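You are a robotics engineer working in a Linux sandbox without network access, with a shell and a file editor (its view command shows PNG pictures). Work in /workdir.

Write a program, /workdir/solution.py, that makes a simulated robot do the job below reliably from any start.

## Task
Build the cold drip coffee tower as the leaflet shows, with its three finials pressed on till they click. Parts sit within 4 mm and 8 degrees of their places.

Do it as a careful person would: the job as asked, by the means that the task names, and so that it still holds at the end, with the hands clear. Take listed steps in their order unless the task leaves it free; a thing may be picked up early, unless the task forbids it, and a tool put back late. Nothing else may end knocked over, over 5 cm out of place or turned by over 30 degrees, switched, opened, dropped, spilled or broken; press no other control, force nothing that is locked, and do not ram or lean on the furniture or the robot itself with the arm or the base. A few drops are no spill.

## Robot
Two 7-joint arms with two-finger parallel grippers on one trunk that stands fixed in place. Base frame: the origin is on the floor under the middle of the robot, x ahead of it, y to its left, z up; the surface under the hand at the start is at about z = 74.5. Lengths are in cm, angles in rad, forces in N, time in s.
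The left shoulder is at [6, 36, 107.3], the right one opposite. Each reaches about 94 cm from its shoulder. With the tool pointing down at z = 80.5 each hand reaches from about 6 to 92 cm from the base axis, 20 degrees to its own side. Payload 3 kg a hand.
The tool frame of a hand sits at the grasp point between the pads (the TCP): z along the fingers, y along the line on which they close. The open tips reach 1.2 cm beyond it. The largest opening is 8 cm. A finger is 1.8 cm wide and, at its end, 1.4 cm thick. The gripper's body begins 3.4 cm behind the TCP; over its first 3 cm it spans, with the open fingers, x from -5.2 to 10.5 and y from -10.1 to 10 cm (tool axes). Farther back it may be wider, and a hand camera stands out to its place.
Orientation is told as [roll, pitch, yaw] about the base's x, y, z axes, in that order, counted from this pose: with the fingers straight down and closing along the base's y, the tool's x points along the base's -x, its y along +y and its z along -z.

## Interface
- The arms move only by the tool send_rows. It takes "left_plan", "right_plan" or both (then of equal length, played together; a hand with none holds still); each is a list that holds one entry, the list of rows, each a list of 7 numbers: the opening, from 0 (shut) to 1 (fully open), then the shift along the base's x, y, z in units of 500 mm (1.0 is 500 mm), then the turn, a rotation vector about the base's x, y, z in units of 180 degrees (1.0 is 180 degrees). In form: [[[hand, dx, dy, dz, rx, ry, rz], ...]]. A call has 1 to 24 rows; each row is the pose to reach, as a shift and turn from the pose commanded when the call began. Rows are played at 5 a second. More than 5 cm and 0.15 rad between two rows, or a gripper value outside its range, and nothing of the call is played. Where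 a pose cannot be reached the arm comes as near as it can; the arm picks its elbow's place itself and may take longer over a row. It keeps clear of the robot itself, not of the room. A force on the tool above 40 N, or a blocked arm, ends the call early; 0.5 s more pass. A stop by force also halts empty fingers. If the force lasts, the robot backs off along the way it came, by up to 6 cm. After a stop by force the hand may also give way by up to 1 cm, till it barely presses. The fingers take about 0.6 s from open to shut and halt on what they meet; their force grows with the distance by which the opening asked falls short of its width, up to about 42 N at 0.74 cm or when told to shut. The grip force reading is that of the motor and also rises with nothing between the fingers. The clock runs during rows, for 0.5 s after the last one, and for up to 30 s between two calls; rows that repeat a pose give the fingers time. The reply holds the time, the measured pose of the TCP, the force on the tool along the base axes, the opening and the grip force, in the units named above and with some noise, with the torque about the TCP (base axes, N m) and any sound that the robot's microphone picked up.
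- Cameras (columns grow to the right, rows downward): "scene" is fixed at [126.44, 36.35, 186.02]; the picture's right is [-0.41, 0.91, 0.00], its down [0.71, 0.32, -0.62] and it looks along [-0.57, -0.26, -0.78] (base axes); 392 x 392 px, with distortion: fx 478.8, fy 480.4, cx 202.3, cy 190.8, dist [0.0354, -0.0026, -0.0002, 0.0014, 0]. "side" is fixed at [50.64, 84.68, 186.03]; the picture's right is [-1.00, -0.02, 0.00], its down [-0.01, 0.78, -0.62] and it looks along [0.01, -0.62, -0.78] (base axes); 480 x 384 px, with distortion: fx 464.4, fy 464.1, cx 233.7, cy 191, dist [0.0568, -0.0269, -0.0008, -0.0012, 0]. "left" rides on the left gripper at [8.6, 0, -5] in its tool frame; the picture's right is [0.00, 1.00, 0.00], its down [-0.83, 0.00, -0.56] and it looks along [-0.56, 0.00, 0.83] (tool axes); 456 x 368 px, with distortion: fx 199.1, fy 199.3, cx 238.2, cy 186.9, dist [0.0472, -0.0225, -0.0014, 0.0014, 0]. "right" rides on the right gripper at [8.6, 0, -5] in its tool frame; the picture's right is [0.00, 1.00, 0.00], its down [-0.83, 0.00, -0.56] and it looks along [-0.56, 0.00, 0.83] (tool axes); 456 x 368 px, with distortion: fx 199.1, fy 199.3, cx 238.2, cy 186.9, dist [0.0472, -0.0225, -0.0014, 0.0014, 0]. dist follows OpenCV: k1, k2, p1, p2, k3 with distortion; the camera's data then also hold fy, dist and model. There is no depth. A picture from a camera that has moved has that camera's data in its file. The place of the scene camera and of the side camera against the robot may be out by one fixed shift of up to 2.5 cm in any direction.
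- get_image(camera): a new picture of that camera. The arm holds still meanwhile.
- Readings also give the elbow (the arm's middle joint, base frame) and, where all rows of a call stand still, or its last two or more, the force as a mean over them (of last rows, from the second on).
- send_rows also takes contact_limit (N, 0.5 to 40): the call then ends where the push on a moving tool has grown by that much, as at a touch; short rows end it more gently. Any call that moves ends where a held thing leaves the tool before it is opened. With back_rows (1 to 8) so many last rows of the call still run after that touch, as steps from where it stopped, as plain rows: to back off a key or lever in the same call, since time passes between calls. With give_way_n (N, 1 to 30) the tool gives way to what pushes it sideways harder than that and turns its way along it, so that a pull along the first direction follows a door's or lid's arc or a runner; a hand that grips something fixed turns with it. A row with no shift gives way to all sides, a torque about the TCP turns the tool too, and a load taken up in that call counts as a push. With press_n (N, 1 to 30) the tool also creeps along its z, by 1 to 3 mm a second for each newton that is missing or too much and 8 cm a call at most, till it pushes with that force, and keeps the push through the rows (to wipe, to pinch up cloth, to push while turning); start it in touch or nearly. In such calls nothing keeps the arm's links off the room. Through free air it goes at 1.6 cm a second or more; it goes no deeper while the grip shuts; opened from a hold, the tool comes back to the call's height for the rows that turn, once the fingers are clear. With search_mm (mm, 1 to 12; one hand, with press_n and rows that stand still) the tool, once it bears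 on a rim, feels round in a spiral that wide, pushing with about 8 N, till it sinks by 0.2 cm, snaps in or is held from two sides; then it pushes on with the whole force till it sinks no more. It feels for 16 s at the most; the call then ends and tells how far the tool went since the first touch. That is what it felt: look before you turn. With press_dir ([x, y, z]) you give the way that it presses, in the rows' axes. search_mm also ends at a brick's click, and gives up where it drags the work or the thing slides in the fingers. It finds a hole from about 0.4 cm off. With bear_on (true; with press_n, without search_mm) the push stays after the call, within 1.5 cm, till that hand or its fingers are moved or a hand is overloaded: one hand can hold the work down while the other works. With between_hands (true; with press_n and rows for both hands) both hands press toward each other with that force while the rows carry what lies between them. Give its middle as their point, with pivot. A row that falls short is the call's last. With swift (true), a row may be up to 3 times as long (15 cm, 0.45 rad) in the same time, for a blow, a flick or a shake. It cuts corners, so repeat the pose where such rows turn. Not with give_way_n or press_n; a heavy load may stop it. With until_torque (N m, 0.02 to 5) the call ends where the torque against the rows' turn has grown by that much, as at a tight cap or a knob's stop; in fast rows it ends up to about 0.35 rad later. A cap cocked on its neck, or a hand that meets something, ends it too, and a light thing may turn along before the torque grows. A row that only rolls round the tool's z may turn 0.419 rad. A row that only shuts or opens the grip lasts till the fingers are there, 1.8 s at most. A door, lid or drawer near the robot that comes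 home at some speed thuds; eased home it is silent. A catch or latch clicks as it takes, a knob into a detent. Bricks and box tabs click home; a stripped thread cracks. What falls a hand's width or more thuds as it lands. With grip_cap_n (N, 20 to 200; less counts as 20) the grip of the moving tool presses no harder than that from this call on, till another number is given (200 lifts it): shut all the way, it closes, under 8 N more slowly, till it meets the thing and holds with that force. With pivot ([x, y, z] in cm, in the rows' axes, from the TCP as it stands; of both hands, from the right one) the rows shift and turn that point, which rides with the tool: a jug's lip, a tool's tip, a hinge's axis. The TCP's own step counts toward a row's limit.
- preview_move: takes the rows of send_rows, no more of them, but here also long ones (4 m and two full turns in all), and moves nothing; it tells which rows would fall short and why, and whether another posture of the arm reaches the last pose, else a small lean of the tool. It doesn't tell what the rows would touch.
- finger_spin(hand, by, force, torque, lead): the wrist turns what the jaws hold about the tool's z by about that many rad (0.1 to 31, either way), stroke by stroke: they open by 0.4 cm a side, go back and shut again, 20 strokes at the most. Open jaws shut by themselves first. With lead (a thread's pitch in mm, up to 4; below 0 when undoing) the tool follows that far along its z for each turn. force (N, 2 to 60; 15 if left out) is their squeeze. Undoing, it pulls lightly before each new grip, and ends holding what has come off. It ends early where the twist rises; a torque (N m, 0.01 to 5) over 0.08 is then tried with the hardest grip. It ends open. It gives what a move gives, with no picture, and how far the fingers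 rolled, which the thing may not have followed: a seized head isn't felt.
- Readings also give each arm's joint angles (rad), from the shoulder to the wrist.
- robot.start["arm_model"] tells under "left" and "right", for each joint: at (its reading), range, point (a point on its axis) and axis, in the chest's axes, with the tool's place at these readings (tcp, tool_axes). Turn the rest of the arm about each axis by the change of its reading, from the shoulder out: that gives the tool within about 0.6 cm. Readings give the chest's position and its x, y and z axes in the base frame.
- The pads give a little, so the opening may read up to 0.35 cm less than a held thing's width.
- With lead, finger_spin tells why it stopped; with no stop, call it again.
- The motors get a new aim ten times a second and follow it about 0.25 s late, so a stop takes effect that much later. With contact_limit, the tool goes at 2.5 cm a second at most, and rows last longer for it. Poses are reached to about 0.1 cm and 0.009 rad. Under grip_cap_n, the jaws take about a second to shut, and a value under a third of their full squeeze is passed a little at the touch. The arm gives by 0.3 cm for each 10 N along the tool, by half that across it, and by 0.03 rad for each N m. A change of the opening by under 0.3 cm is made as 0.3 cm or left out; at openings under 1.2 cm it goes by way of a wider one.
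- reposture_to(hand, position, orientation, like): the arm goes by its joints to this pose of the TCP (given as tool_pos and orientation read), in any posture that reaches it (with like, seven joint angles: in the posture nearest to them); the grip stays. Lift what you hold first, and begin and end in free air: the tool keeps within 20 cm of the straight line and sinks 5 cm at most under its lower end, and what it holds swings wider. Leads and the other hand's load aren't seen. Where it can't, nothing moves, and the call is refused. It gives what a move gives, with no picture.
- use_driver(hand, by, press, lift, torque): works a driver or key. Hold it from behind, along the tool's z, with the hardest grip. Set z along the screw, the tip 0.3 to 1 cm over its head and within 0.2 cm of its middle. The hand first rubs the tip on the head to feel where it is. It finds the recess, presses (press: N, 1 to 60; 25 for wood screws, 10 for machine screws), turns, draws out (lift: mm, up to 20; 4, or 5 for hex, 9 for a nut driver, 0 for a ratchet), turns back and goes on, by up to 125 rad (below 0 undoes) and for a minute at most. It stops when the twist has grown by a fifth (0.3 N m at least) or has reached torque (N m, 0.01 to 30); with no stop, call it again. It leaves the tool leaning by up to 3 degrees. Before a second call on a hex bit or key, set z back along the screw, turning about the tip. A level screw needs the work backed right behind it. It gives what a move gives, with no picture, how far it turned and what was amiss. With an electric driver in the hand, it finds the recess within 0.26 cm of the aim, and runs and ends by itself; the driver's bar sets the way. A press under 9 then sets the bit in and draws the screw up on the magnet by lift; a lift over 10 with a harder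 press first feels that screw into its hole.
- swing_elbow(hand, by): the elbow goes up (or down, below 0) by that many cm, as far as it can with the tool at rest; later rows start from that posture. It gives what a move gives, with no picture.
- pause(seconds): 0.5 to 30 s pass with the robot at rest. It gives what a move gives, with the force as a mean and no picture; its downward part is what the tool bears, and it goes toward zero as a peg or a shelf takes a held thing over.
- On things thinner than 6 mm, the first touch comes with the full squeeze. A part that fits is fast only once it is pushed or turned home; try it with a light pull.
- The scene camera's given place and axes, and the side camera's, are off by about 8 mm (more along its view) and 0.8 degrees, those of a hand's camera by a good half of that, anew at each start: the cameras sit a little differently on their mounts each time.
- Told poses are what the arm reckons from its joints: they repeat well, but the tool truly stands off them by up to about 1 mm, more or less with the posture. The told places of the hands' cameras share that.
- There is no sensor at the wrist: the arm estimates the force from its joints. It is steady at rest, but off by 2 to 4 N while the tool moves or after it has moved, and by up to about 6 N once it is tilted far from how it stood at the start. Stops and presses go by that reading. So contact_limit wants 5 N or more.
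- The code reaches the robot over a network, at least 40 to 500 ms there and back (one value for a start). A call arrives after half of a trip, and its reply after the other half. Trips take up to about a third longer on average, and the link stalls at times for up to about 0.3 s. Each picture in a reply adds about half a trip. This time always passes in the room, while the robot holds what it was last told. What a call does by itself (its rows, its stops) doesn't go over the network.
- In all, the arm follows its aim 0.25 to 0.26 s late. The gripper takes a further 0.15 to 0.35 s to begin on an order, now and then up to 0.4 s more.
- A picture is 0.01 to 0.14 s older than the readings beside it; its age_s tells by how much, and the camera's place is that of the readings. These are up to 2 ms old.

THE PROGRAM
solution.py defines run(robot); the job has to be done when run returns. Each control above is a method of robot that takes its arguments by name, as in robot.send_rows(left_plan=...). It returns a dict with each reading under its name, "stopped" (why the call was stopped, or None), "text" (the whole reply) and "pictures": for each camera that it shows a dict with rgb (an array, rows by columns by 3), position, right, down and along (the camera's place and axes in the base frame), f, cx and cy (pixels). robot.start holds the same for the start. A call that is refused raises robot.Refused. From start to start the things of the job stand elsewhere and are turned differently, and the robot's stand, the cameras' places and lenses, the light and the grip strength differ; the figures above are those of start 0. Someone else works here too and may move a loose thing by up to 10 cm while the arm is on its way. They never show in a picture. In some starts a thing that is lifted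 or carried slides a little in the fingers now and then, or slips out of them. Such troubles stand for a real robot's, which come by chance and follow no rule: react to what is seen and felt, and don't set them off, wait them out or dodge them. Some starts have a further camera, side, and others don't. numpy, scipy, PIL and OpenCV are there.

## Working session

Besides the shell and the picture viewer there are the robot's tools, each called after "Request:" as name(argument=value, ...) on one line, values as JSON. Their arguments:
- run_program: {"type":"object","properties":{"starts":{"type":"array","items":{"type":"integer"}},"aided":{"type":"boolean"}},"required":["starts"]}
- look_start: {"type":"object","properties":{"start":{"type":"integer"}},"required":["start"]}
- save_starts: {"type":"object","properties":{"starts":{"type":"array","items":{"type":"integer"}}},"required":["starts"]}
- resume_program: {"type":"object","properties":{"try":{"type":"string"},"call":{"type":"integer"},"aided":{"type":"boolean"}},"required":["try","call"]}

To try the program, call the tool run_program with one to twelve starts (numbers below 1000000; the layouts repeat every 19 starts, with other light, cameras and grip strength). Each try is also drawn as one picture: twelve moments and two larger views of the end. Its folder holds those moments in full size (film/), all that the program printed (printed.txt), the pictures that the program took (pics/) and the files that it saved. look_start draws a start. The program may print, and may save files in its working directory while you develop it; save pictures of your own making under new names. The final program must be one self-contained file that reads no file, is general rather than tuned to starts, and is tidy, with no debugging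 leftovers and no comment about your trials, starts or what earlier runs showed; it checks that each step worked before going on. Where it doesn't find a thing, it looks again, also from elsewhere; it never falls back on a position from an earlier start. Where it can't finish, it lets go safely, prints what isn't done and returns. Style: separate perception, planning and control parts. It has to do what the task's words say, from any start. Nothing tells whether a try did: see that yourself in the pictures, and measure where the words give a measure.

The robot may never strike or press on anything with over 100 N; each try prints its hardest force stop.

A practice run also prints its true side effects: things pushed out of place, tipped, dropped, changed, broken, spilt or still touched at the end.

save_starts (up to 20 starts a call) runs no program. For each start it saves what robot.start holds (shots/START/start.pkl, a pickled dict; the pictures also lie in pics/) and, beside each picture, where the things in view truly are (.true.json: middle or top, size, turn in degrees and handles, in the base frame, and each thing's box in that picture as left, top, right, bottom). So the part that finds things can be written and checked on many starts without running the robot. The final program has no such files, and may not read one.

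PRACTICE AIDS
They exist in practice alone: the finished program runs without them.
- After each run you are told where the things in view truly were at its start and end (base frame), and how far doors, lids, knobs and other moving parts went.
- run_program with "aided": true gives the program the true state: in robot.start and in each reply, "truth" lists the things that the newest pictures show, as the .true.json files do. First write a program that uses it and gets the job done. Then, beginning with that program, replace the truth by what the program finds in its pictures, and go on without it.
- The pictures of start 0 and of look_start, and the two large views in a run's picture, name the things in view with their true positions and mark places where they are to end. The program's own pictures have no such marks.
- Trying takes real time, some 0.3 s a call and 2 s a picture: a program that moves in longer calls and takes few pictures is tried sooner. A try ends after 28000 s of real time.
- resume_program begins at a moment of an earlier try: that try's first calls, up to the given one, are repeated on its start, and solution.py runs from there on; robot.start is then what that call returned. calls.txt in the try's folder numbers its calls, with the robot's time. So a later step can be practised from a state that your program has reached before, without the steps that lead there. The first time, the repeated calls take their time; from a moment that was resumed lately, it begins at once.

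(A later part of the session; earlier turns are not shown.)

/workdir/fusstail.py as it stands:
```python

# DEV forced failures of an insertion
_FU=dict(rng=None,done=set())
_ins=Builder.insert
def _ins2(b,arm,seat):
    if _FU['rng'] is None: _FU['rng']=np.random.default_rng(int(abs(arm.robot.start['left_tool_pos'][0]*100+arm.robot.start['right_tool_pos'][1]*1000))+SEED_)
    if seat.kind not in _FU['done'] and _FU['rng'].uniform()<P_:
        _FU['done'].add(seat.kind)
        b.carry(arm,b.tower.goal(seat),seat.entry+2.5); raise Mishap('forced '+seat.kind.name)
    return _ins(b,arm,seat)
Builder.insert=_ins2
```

```bash
cd /workdir && cat src/g_track.py src/k_arm.py
```

```text
# ---- Following known parts -----------------------------------------------------------

LEAST_SHARE = 0.36  # of a contour that lies on edges where the part is truly there


def levelled(part, views, things):
    """A part that stands or lies nearly flat does so exactly; fits what is then left free."""
    kind, axis = part.kind, part.axis
    flat = max((UP, unit(axis * [1, 1, 0])), key=lambda other: other @ axis)
    if angle_between(flat, axis) > max(0.05, 0.3 / kind.reach):
        return part
    axes = swing(axis, flat) @ part.pose[:3, :3]
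    pose = make_pose(part.centre - axes @ kind.middle, axes)
    stiffness = spring(0.2, [1e-4, 1e-4, 0.05])
    return Part(kind, fit_parts([Part(kind, pose)], views, things, stiffness)[0] @ pose, part.score)


def find_again(part, views, bench):
    """The part as close views show it near where it was taken to be, or None."""
    kind, things, keen = part.kind, bench.things(part), not part.kind.keyed and bench.perch(part.centre) > 0
    evidence = Evidence(views, bench, things, keen)
    if kind is FINIAL:
        candidates = [finial_near(part.centre, evidence, bench, things)]
    else:
        candidates = [examine(kind, pose, evidence, bench, things) for pose in variants(kind, part.pose)]
    if max(other.score for other in candidates) < SURE_SCORE:
        reach = kind.reach + 11
        low, high = part.centre[:2] - reach, part.centre[:2] + reach
        candidates += find_parts({kind: 1}, views, bench, things, low, high, keen=keen)
    best = max(candidates, key=score_of)
    return levelled(best, views, things) if best.score > LEAST_SCORE else None


def is_gone(part, views, bench):
    """Whether the views show bare table or mat where the part should be, and not its edges."""
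    kind, bare = part.kind, []
    chosen = np.flatnonzero(kind.colours < SHADE)[::max(1, len(kind.skin) // 120)]
    points, normals = to_world(part.pose, kind.skin[chosen]), kind.normals[chosen] @ part.pose[:3, :3].T
    for view in views:
        pixels = view.project(points)
        shows = view.shows(pixels) & ((unit(view.eye - points) * normals).sum(1) > 0.5)
        shows &= np.linalg.norm(view.eye - points, axis=1) < 45
        shows[shows] = ~hidden(points[shows], view.eye, bench.things() + load_of(view))
        bare.append(sample(colour_image(view, bench.height), pixels[shows])[:, [TABLE, MAT]].sum(1) / 255)
    bare = np.concatenate(bare)
    if len(bare) < len(chosen) / 3 or bare.mean() < 0.6:
        return False
    return fit_parts([part], views, bench.things(part), spring(0.1, 0.01))[1] < LEAST_SHARE


def squared_up(load):
    """Closing jaws bring a part's axis into the plane midway between them."""
    if load.kind is DECK:
        origin = load.pose[:3, 3] * [0.5, 1, 1]
        return Part(DECK, make_pose(origin, swing(load.axis, unit(load.axis * [1, 0, 1])) @ load.pose[:3, :3]))
    held_at = -load.pose[:3, 3] @ load.axis
    axes = swing(load.axis, unit(load.axis * [1, 0, 1])) @ load.pose[:3, :3]
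    return Part(load.kind, make_pose((load.pose[:3, 3] + held_at * load.axis) * [1, 0, 1] - held_at * axes[:, 2], axes))


def is_pinched(load, gap):
    """Whether a part in the tool's frame is as wide between the pads as they are apart."""
    pads = lattice([-0.7, 0, 0.7], [-gap / 2, gap / 2], np.linspace(-0.6, 1.1, 6)).reshape(-1, 3)
    return abs(load.distance(pads).min()) < 0.3


def load_share(load, views, things):
    """How much of a held part's contour lies on edges. Its rings count extra, as only they show a slide."""
    likeness, on_ring = [np.zeros(1)], [np.ones(1, bool)]
    for view in views:
        points, tangents = visible_contour([load], view.tool, view, things)
        if len(points):
            _, offsets, strengths = find_edges(view, to_world(view.tool, points), tangents @ view.tool[:3, :3].T, 2)
            likeness.append((strengths * np.exp(-0.5 * (offsets / FINE[-1]) ** 2)).max(1))
            on_ring.append(np.abs(tangents @ load.axis) < 0.1)
    likeness, on_ring = np.concatenate(likeness), np.concatenate(on_ring)
    return float(likeness.mean() + likeness[on_ring].mean()) / 2


def load_near(start, views, things, shifts, turns, blurs=COARSE_TO_FINE):
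    """Fits a part in the hand from a guess, which may be off by so much along and about the tool's axes."""
    stiffness = spring(shifts, turns, -start.centre)
    motion, _ = fit_parts([start], views, things, stiffness, blurs, [view.tool for view in views])
    part = Part(start.kind, motion @ start.pose)
    return replace(part, score=load_share(part, views, things))


def fit_held_deck(load, view, things):
    """How a deck sits in the hand. Held by one side, it may sink or rise between the pads, and tilt either way."""
    def fitted(pose):
        return load_near(Part(DECK, pose), [view], things, [0.15, 0.15, 0.1], [0.01, 0.02, 0.03])

    kept = fitted(load.pose)
    if kept.score > 0.62:
        return kept
    tilts = turn(lattice([-0.06, 0, 0.06], [-0.07, 0, 0.07], [0]).reshape(-1, 3))
    moves = make_pose(np.outer(np.arange(-0.8, 0.9, 0.4), UP)[:, None], tilts).reshape(-1, 4, 4)
    best = fitted(max(map(fitted, moves @ load.pose), key=score_of).pose)
    return best if best.score > kept.score + 0.06 else kept


def fit_load(load, views, things):
    """How a part sits in the hand: as before, unless the newest views plainly show that it has slid or swung."""
    if load.kind is DECK:
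        return fit_held_deck(load, views[-1], things)
    gap = views[-1].gap
    views = [view for view in views[-3:] if abs(view.gap - gap) < 0.3]
    best = replace(load, score=load_near(load, views, things, [0.03, 0.03, 0.05], 0.003, FINE).score)
    merit = best.score * is_pinched(load, gap)
    if merit > 0.65:
        return best
    down, may_swing = -views[-1].tool[2, :3], load.kind is not FINIAL
    ways = [UP, down] if down[2] < 0.9 else [UP]
    poses = [shifted(load.pose, length * way) for way in ways for length in np.arange(-0.4, 3.3, 0.4)]
    poses += [make_pose(axes=turn(angle * EY)) @ load.pose for angle in np.arange(-0.44, 0.5, 0.125) if may_swing]
    moved = [load_near(guess, views, things, [0.03, 0.02, 0.3], [0.003, 0.08 if may_swing else 0.003, 0.003])
             for guess in (Part(load.kind, pose) for pose in poses) if is_pinched(guess, gap)]
    options = [(merit, best)]
    sight = unit(CAMERA_IN_TOOL[:3, 3])  # a shift along the camera's line to the fingers hardly shows
    for part in (part for part in moved if is_pinched(part, gap)):
        plain = np.linalg.norm(np.cross(part.centre - load.centre, sight)) > 0.22
        doubt = 0.22 / len(views) + 0.06 * (angle_between(part.axis, load.axis) > 0.05)
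        options.append((part.score - doubt, part) if plain else (part.score - 0.1, best))
    return max(options, key=operator.itemgetter(0))[1]


def fit_tower(tower, guides, views, bench):
    """Corrects the tower as a whole, then the parts that will guide the next one. Tells whether it is there."""
    parts = tower.parts()
    stiffness = spring([0.5, 0.5, 0.05], [1e-4, 1e-4, 0.03])
    motion, share = fit_parts(parts, views, bench.things(*parts), stiffness)
    if share < LEAST_SHARE:
        return False
    for part in parts:
        part.pose = motion @ part.pose
    for guide in [seat.part for seat in guides if seat.part and seat is not tower.foot]:
        stiffness = spring([0.04, 0.04, 0.01], 1e-4)
        guide.pose = fit_parts([guide], views, bench.things(guide), stiffness, FINE)[0] @ guide.pose
    return True


def find_tower(tower, views, bench):
    """Looks for a tower that has been moved as a whole. Tells whether it was found."""
    parts, foot = tower.parts(), tower.foot.part.pose
    things = bench.things(*parts)
    evidence = Evidence(views, bench, things)
    disc = np.concatenate([part.skin(200) for part in parts if part.kind.keyed]) - foot[:3, 3]
    beside = 10.5 * heading(np.arange(40) * np.pi / 20)

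    def score(places):
        on, off = (evidence.at(np.pad(places, ((0, 0), (0, 1)))[:, None] + foot[:3, 3] + points)
                   for points in (disc, beside))
        return on[..., [BOARD, DARK]].sum(-1).mean(1) - on[..., TABLE].mean(1) + 0.5 * off[..., TABLE].mean(1)

    place, _ = evolve(score, lattice(*[np.arange(-14.0, 15, 2)] * 2).reshape(-1, 2), 1.0, keep=6, children=8)
    fits = []
    for spin in spun(np.arange(-1.0, 1.1, 0.125)):
        guess = shifted(foot, np.r_[place, 0]) @ spin @ inverse(foot)
        moved = [Part(part.kind, guess @ part.pose) for part in parts]
        motion, share = fit_parts(moved, views, things, spring([0.6, 0.6, 0.05], [1e-4, 1e-4, 0.08]))
        fits.append((share, motion @ guess))
    share, motion = max(fits, key=lambda fit: fit[0])
    for part in parts if share > LEAST_SHARE else []:
        part.pose = motion @ part.pose
    return share > LEAST_SHARE


def guide_points(tower, seat):
    """Points on what the next part has to meet, to aim the camera at."""
    ring = heading(np.arange(12) * np.pi / 6)
    bottom = tower.goal(seat)[:3, 3]
    if seat.kind is DECK:
        tips = [guide.part.pose[:3, 3] + guide.kind.height * UP for guide in seat.supports]
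        return np.concatenate([tip + 0.3 * ring[::3] for tip in tips])
    radius = min(seat.kind.radius, 3.0)
    return np.r_[bottom + seat.entry * UP + 0.5 * radius * ring[::2], bottom + seat.entry * UP + radius * ring]


# ======================================================================================
# Control
# ======================================================================================

class Mishap(Exception):
    """Something went otherwise than planned; the step may be tried again."""


class Impasse(Exception):
    """The job can't be finished."""


class Arm:
    """One arm with its gripper and its camera."""

    WIDEST, EMPTY = 8.0, 0.45

    def __init__(self, robot, side):
        self.robot, self.side, self.sign = robot, side, 1 if side == "left" else -1
        chest = make_pose(robot.start["chest position"], np.transpose(robot.start["chest axes"]))
        self.chain = Chain(robot.start["arm_model"][side], chest)
        self.mount = np.eye(4)  # how the camera sits against its told place
        self.offset = np.zeros(3)  # from the tool's reading to its place as the camera's data give it
        self.opening, self.snaps = 1.0, 0
        self.load = None  # the part in the hand, with its pose in the tool's frame
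        self.source = None  # that part as it lay before
        self.width = 0.0  # of that part where it was taken
        self.trail = []  # the paths by which it came
        self.load_views = []  # the newest pictures since the part was taken
        self.read(robot.start)

    def read(self, reply):
        axes = Rotation.from_euler("xyz", reply[f"{self.side}_orientation"]).as_matrix() @ TOOL_DOWN
        self.pose = make_pose(reply[f"{self.side}_tool_pos"] + self.offset, axes)
        self.joints = np.array(reply[f"{self.side}_joint angles"])
        self.gap = reply[f"{self.side}_finger_gap"]
        self.snaps += any(line.startswith("heard") and ("snap" in line or "click" in line)
                          for line in reply["text"].splitlines())
        return reply["stopped"]

    def held(self):
        return Part(self.load.kind, self.pose @ self.load.pose)

    def rows(self, path, origin):
        """The rows for a path; their turns run on smoothly past half a turn."""
        turns = rotvec(path[:, :3, :3] @ origin[:3, :3].T)
        for k in range(1, len(turns)):
            same = turns[k] + 2 * np.pi * np.outer([0, -1, 1], unit(turns[k]))
            turns[k] = same[np.argmin(np.linalg.norm(same - turns[k - 1], axis=1))]
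        return np.c_[np.full(len(path), self.opening), (path[:, :3, 3] - origin[:3, 3]) / 50, turns / np.pi]

    def send(self, rows, **options):
        """Plays rows and tells why they were stopped, if they were."""
        stopped = self.read(self.robot.send_rows(**{f"{self.side}_plan": [np.asarray(rows).tolist()]}, **options))
        if self.load and (self.gap < self.EMPTY or "left the tool" in (stopped or "")):
            raise Mishap(f"the {self.load.kind.name} slipped out of the {self.side} hand")
        return stopped

    def stand(self, count=1, **options):
        return self.send([[self.opening, 0, 0, 0, 0, 0, 0]] * count, **options)

    def play(self, path, **options):
        origin = self.pose
        while len(path):
            rows = self.rows(path[:23], origin)
            steps = np.pi * np.linalg.norm(np.diff(rows[:, 4:], axis=0), axis=1)
            count = 1 + int(np.argmax(np.r_[(steps > 0.148) | (np.linalg.norm(rows[1:, 4:], axis=1) > 0.97), True]))
            stopped = self.send(np.r_[rows[:count], rows[count - 1:count]], **options)
            if stopped:
                return stopped
            origin, path = path[count - 1], path[count:]
        return None

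    def go(self, pose, stride=4.0, **options):
        """Goes straight to a pose, by the stride in each row."""
        return self.play(path_through(self.pose, pose, stride=stride), **options)

    def is_at(self, pose, within=0.5):
        return (np.linalg.norm(self.pose[:3, 3] - pose[:3, 3]) < within
                and np.linalg.norm(rotvec(self.pose[:3, :3] @ pose[:3, :3].T)) < within / 10)

    def can_follow(self, path):
        few = path[np.unique(np.linspace(0, len(path) - 1, 24).round().astype(int))]
        try:
            reply = self.robot.preview_move(**{f"{self.side}_plan": [self.rows(few, self.pose).tolist()]})
        except self.robot.Refused:
            return False
        return "fall short" not in reply["text"]

    def set_gap(self, gap):
        if self.opening != gap / self.WIDEST:
            self.opening = gap / self.WIDEST
            self.stand()

    def shut_on(self, width):
        """Closes the jaws in steps, so that they meet a part of this width gently."""
        self.opening = 0.0
        gaps = [gap for gap in width + np.arange(1.2, -0.5, -0.4) if gap > 1.3]
        self.send([[gap / self.WIDEST, 0, 0, 0, 0, 0, 0] for gap in gaps + [0]])

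    def raise_elbow(self):
        """The elbow sags as the hand turns to and fro; this brings it back up while the tool stays."""
        easy, able = self.chain.solve(self.chain.forward(self.joints[None])[2], self.joints[None], 10, ease=0.4)
        high, now = self.chain.forward(np.r_[easy, [self.joints]])[0][:, 3, 2]
        if able[0] and high > now + 1.5:
            self.read(self.robot.swing_elbow(hand=self.side, by=float(high - now)))

    def is_contorted(self, by=1.3):
        """Whether the joints are far from the easy posture for the tool's pose."""
        return np.abs(self.joints - self.chain.reach(self.pose[None])[0][0]).max() > by

    def reposture(self, pose):
        """Goes to a pose by the joints, into an easy posture."""
        orientation = Rotation.from_matrix(pose[:3, :3] @ TOOL_DOWN).as_euler("xyz")
        like = self.chain.reach(pose[None])[0][0]
        self.read(self.robot.reposture_to(hand=self.side, position=pose[:3, 3].tolist(),
                                          orientation=orientation.tolist(), like=like.tolist()))

    def look(self):
        picture = self.robot.get_image(camera=self.side)["pictures"][self.side]
        view = View(picture, self.mount, self.gap, self.load)
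        self.offset = self.offset + view.tool[:3, 3] - self.pose[:3, 3]
        self.pose = view.tool
        self.load_views = self.load_views[-2:] + [view] if self.load else []
        return view
```

```bash
cd /workdir && ls runs/031_start109 && ls runs/031_start109/pics | wc -l && wc -l runs/031_start109/calls.txt && head -5 runs/031_start109/calls.txt && cat devtail.py && cat mk.py && cat droptail.py
```

```text
calls.txt
film
film.png
pics
printed.txt
solution.py
400
668 runs/031_start109/calls.txt
1 1.0 s send_rows
2 2.3 s send_rows
3 2.5 s preview_move
4 5.6 s send_rows
5 5.8 s preview_move


# DEV ----------------------------------------------------------------------------------
import time as _t, pickle as _p, traceback as _tb, builtins as _b
np.set_printoptions(precision=2, suppress=True, linewidth=200)
_N={'drip tower base':BASE,'drip carafe':CARAFE,'short tower post':SHORT_POST,'long tower post':LONG_POST,'tower deck':DECK,'grounds glass':GROUNDS_GLASS,'filter stone':STONE,'water flask':FLASK,'flask lid':LID,'finial':FINIAL}
_KN={v:k for k,v in list(globals().items()) if isinstance(v,Kind)}
_S=dict(truth=[],n=0,t=0,log=[],calls=0,f=None,b=None)
def _w(*a):
    print(f"{_S['t']:.0f}s c{_S['calls']} p{_S['n']}",*a,file=_S['f'],flush=True)
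def _pk(p): return p and (_KN[p.kind],p.pose.copy(),p.score)
def _err(p):
    T=[t for t in _S['truth'] if _N.get(t['name']) is p.kind]
    if not T: return f'{p.centre} t{np.degrees(np.arccos(np.clip(p.axis[2],-1,1))):.0f} s{p.score:.2f} notruth'
    t=min(T,key=lambda t:np.linalg.norm(p.centre-t['centre']))
    s=f"{p.centre} err{p.centre-t['centre']} t{np.degrees(np.arccos(np.clip(p.axis[2],-1,1))):.1f}/{t['tilt']} s{p.score:.2f}"
    if p.kind.keyed: s+=f" dyaw{(np.degrees(np.arctan2(p.pose[1,0],p.pose[0,0]))-t['yaw']-90+60)%120-60:.1f}"
    return s
class _R:
    def __init__(s,r): s.r=r; s.start=r.start; s.Refused=r.Refused
    def __getattr__(s,k):
        def f(**kw):
            try: o=getattr(s.r,k)(**kw)
            except s.Refused as e: _w('REFUSED',k,e); raise
            _S['calls']+=1; _S['t']=o.get('time_s',_S['t'])
            if k=='get_image':
                t=o.get('truth') or []; _S['truth']=t['things'] if isinstance(t,dict) else t
                _S['pic']={a:b for a,b in o['pictures'][kw['camera']].items() if a!='rgb'}
            ex=[x for x in o['text'].split('\n') if x and not x.startswith(('left_','right_','chest','time_s','left joints','right joints','stopped','every row','stops so far'))] if k!='get_image' else []
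            if o['stopped'] or ex:
                side='left' if 'left_plan' in kw else 'right'
                _w('   ',k,(o['stopped'] or '')[:90],str(ex)[:230],o.get(side+'_tool_pos'),o.get(side+'_force'),o.get(side+'_finger_gap'))
            if k=='reposture_to': _w('REPOSTURE',kw['hand'])
            return o
        return f
def _hook(c,name,after=None,before=None):
    o=getattr(c,name) if isinstance(c,type) else c[name]
    def f(*a,**k):
        if before: before(*a,**k)
        r=o(*a,**k)
        if after: after(r,*a,**k)
        return r
    if isinstance(c,type): setattr(c,name,f)
    else: c[name]=f
def _look(v,arm):
    v.n=_S['n']; _S['n']+=1
    _S['log'].append(dict(ev='view',n=v.n,side=arm.side,pic=_S['pic'],mount=arm.mount,gap=arm.gap,load=_pk(arm.load),truth=_S['truth'],joints=arm.joints,call=_S['calls']))
def _ev(ev,views=(),**k):
    B=_S['b']; bench=B.bench
    _S['log'].append(dict(ev=ev,views=[v.n for v in views],parts=[_pk(p) for p in bench.parts],fix=[_pk(p) if isinstance(p,Part) else (p.pose,p.section,p.half_width) for p in bench.fixtures],
        mats=[(p.pose,p.section,p.half_width) for p in bench.mats],outline=bench.outline,height=bench.height,bare=bench.bare if ev=='survey' else None,
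        seats=[bench.parts.index(s.part) if s.part in bench.parts else None for s in B.tower.seats] if B.tower else None,**k))
def _held(arm): return Part(arm.load.kind,arm.pose@arm.load.pose,arm.load.score)
_hook(Arm,'look',_look)
_hook(Builder,'__init__',lambda r,b,robot:_S.update(b=b))
_hook(Builder,'survey',lambda r,b:(_ev('survey'),_w('survey',b.bench.height,[(p.kind.name[:5],round(p.score,2)) for p in b.bench.parts+b.bench.fixtures if isinstance(p,Part)])))
_hook(globals(),'find_again',before=lambda p,v,bench:_ev('inspect',v,part=bench.parts.index(p)),after=lambda r,p,v,bench:_w('inspect',p.kind.name,len(v),_err(r) if r else 'NONE','moved %.1f'%np.linalg.norm(r.centre-p.centre) if r else ''))
_hook(Builder,'confirm',before=lambda b,p,v:_ev('confirm',v,part=b.bench.parts.index(p)),after=lambda r,b,p,v:_w('  confirm',_err(p)))
_hook(Builder,'pick',before=lambda b,arm,p,mv,v:_w('PICK',p.kind.name,arm.side,'c%.1f'%mv.cost,'ball' if mv.as_ball else 'seat' if mv.seat else 'rest','lean %.0f'%np.degrees(angle_between(mv.take[:3,2],-UP)),'slant %.0f'%np.degrees(angle_between(mv.take[:3,2],-p.axis))),after=lambda r,b,arm,*a:_w('  gap',arm.gap,'q',arm.joints))
_hook(Builder,'recover',before=lambda b:_p.dump(_S['log'],open('log.pkl','wb')))
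_hook(globals(),'fit_tower',before=lambda t,g,v,b:_ev('tower',v,guides=[t.seats.index(s) for s in g]),after=lambda r,t,g,v,b:_w('  tower',r,'%.2f'%_S['tshare'],[_err(s.part) for s in g][:1]))
_hook(globals(),'fit_parts',after=lambda r,p,*a,**k:p[0].kind is BASE and _S.update(tshare=r[1]))
_hook(globals(),'find_tower',before=lambda t,v,b:_ev('findtower',v),after=lambda r,t,v,b:_w('FINDTOWER',r,_err(t.foot.part)))
_hook(globals(),'find_parts',before=lambda w,v,bench,known,lo,hi,*a,**k:_S['b'].bench is bench and _ev('find',v,wanted={_KN[a]:b for a,b in w.items()},lo=lo,hi=hi))
def _play(r,arm,path,**k):
    if len(path)>3 and not r:
        q=arm.chain.follow(path[None],_S['q0'])[0][0,-1]; d=np.abs(q-arm.joints).max()
        _S['log'].append(dict(ev='play',side=arm.side,q0=_S['q0'],q1=arm.joints,path=path.astype('f4')))
_hook(Arm,'play',before=lambda arm,path,**k:_S.update(q0=arm.joints),after=_play)
def _elb(r,arm):
    if np.abs(arm.joints-_S['qe']).max()>1e-9: _w('  elbow',_S['qe'],arm.joints,arm.pose[:3,3]-_S['pe'])
_hook(Arm,'raise_elbow',before=lambda arm:_S.update(qe=arm.joints,pe=arm.pose[:3,3]),after=_elb)
_hook(globals(),'fit_load',before=lambda l,v,th:_ev('load',v,load=_pk(l)),after=lambda r,l,v,th:_w('  load',r.pose[:3,3]-l.pose[:3,3],np.degrees(rotvec(r.pose[:3,:3]@l.pose[:3,:3].T)),'s%.2f'%r.score))
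_hook(Builder,'sink',before=lambda b,arm,t:arm.load and _w('  over',_err(_held(arm)),'lean %.0f'%np.degrees(angle_between(arm.pose[:3,2],-UP))),after=lambda r,b,arm,t:_w('  left %.2f'%r))
_hook(globals(),'is_gone',after=lambda r,p,v,b:r and (_ev('gone',v,part=b.parts.index(p)),_w('GONE',p.kind.name,_err(p))))
_hook(Builder,'check_seat',before=lambda b,arm,p,s:_ev('seat',part=b.bench.parts.index(p),seat=b.tower.seats.index(s),first=_S['n']),after=lambda r,b,arm,p,s:_w('SEATED',p.kind.name,_err(p),'cpu %.0f'%_t.process_time()))
_hook(Builder,'put_back',after=lambda r,b,arm:_w('PUTBACK',r))
_hook(Builder,'blocker_of',after=lambda r,b,p:_w('BLOCKER',p.kind.name,r and r.kind.name))
_hook(Builder,'put_by',after=lambda r,b,arm,g:_w('PUTBY',r.kind.name,r.centre,r.axis))
_hook(Builder,'search_near',after=lambda r,b,p:_w('search_near',p.kind.name,[_err(q) for q in b.known(p.kind)]))
_hook(Builder,'search_table',after=lambda r,b:(_ev('search'),_w('search_table',{k.name:len(b.known(k)) for k in CONTENTS if len(b.known(k))<CONTENTS[k]})))
_hook(Builder,'travel',after=lambda r,b,arm,end,then=None:r or _w('NOWAY',arm.side,arm.pose[:3,3],end[:3,3],end[:3,2],arm.joints))
_hook(Builder,'retrace',after=lambda r,b,arm:_w('RETRACE',r))
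_hook(Mishap,'__init__',lambda r,s,msg:_w('MISHAP',msg))
_run=run
def run(robot):
    _S['f']=open('dev.txt','w')
    try: _run(_R(robot))
    except Exception: _w(_tb.format_exc()); print(_tb.format_exc()[-600:])
    _w('END cpu %.0f'%_t.process_time()); _p.dump(_S['log'],open('log.pkl','wb'))
import glob,sys
s=''.join(open(f).read() for f in sorted(glob.glob('/workdir/src/*.py')))
open('/workdir/main.py','w').write(s)
if 'dev' in sys.argv: open('/workdir/solution.py','w').write(s+open('/workdir/devtail.py').read())
if 'final' in sys.argv: open('/workdir/solution.py','w').write(s)
if 'drop' in sys.argv: open('/workdir/solution.py','w').write(s+open('/workdir/devtail.py').read()+open('/workdir/droptail.py').read().replace('P_)',sys.argv[2]+')').replace('SEED_',sys.argv[3]))
if 'fuss' in sys.argv: open('/workdir/solution.py','w').write(s+open('/workdir/devtail.py').read()+open('/workdir/fusstail.py').read().replace('P_',sys.argv[2]).replace('SEED_',sys.argv[3]))

# DEV forced drops
_DR=dict(rng=None,left=None,done=set(),p=P_)
def _picked(r,b,arm,p,mv,v):
    if _DR['rng'] is None: _DR['rng']=np.random.default_rng(int(abs(b.arms[0].robot.start['left_tool_pos'][0]*100+b.arms[0].robot.start['right_tool_pos'][1]*1000))+SEED_)
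    g=_DR['rng']; _DR['left']=None
    if mv.seat and g.uniform()<_DR['p'].get(p.kind.name,_DR['p']['*']) and p.kind not in _DR['done']: _DR['left']=int(g.choice([2,3,4,4,5,5,6,7,9,12]));_DR['done'].add(p.kind)
_hook(Builder,'pick',after=_picked)
_send=Arm.send
def _send2(arm,rows,**k):
    if arm.load and _DR['left'] is not None and not k and len(rows)>4:
        n=min(_DR['left'],len(rows)-2); _DR['left']=None; rows=np.array(rows)[:n+2]; rows[max(0,n-2):,0]=min(1,(arm.gap+1.2)/8)
        arm.read(arm.robot.send_rows(**{arm.side+'_plan':[rows.tolist()]})); _w('DROP',arm.load.kind.name,arm.pose[:3,3])
        return _send(arm,[[0,0,0,0,0,0,0]]*5)
    return _send(arm,rows,**k)
Arm.send=_send2
```

```bash
cd /workdir && awk '{print $1,$2,$4}' runs/031_start109/calls.txt | tr '\n' ';' | sed 's/send_rows/S/g; s/preview_move/P/g; s/get_image/I/g' | cut -c 3800-6200; echo; ls runs/031_start109/pics | sed -n 1,6p; ls runs/031_start109/film
```

```text
0 S;330 543.2 I;331 543.5 P;332 546.2 S;333 546.4 I;334 549.2 S;335 549.4 I;336 554.9 S;337 556.2 S;338 558.1 S;339 558.3 I;340 559.5 P;341 561.6 S;342 561.8 I;343 563.6 P;344 566.4 S;345 566.6 I;346 567.0 P;347 569.0 S;348 569.3 I;349 569.6 P;350 571.7 S;351 571.9 I;352 575.1 S;353 575.3 P;354 576.8 S;355 577.0 I;356 579.5 S;357 579.6 I;358 582.3 S;359 584.2 S;360 584.7 P;361 590.2 S;362 592.7 S;363 592.9 I;364 593.2 P;365 597.5 S;366 597.7 I;367 598.0 P;368 601.1 S;369 601.3 I;370 603.9 S;371 604.0 I;372 606.0 S;373 610.1 S;374 611.6 S;375 612.7 S;376 613.5 P;377 616.6 S;378 616.8 I;379 618.2 swing_elbow;380 618.5 P;381 621.4 S;382 621.6 I;383 622.1 P;384 625.4 S;385 625.6 I;386 625.9 P;387 628.2 S;388 628.4 I;389 631.7 P;390 633.9 S;391 635.4 S;392 635.6 I;393 636.0 P;394 638.4 S;395 638.6 I;396 640.0 swing_elbow;397 640.3 P;398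 643.2 S;399 643.3 I;400 643.6 P;401 646.1 S;402 646.3 I;403 646.6 P;404 650.5 S;405 650.7 I;406 651.1 P;407 654.4 S;408 654.5 I;409 654.9 P;410 658.8 S;411 659.0 I;412 659.3 P;413 664.8 S;414 665.0 I;415 665.4 P;416 667.8 S;417 668.0 I;418 668.4 P;419 672.5 S;420 672.8 P;421 676.6 S;422 677.7 S;423 677.9 I;424 678.2 P;425 680.7 S;426 680.9 I;427 682.2 swing_elbow;428 682.5 P;429 685.4 S;430 685.6 I;431 685.9 P;432 688.4 S;433 688.5 I;434 688.9 P;435 692.7 S;436 692.9 I;437 693.3 P;438 696.6 S;439 696.8 I;440 697.1 P;441 701.0 S;442 701.2 I;443 701.5 P;444 706.8 S;445 707.0 I;446 708.4 swing_elbow;447 708.6 P;448 711.1 S;449 711.3 I;450 725.5 P;451 729.1 S;452 729.4 I;453 729.7 P;454 732.2 S;455 732.4 I;456 732.7 P;457 735.4 S;458 735.6 I;459 740.8 P;460 744.9 S;461 745.1 P;462 749.0 S;463 749.2 I;464 749.5 P;465 752.0 S;466 752.2 I;467 753.6 swing_elbow;468 753.9 P;469 756.9 S;470 757.1 I;471 757.4 P;472 759.9 S;473 760.1 I;474 760.4 P;475 764.3 S;476 764.4 I;477 764.8 P;478 768.1 S;479 768.2 I;480 768.6 P;481 772.5 S;482 772.7 I;483 773.0 P;484 778.3 S;485 778.5 I;486 779.9 swing_elbow;487 780.1 P;488 782.6 S;489 782.8 I;490 783.1 P;491 787.2 S;492 787.5 P;493 791.5 S;494 791.7 I;495 792.0 P;496 794.5 S;497 794.7 I;498 795.0 P;499 797.9 S;500 798.0 I;501 798.3 P;502 800.8 S;503 801.0 I;504 801.3 P;505 805.2 S;506 805.4 I;507 805.7 P;508 809.0 S;509 809.2 I;510 809.6 P;511 813.4 S;512 813.6 I;513 814.0 P;514 819.2 S;515 819.5 I;516 819.8 P;517 822.2 S;518 822.4 I;519 834.1 P;520 837.5 S;521 837.6 I;522 838.0 P;523 840.3 S;524 840.5

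000_left.json
000_left.png
000_right.json
000_right.png
000_scene.json
000_scene.png
00_0s.png
01_36s.png
02_64s.png
03_125s.png
04_198s.png
05_253s.png
06_356s.png
07_445s.png
08_610s.png
09_851s.png
10_943s.png
11_1071s.png
```

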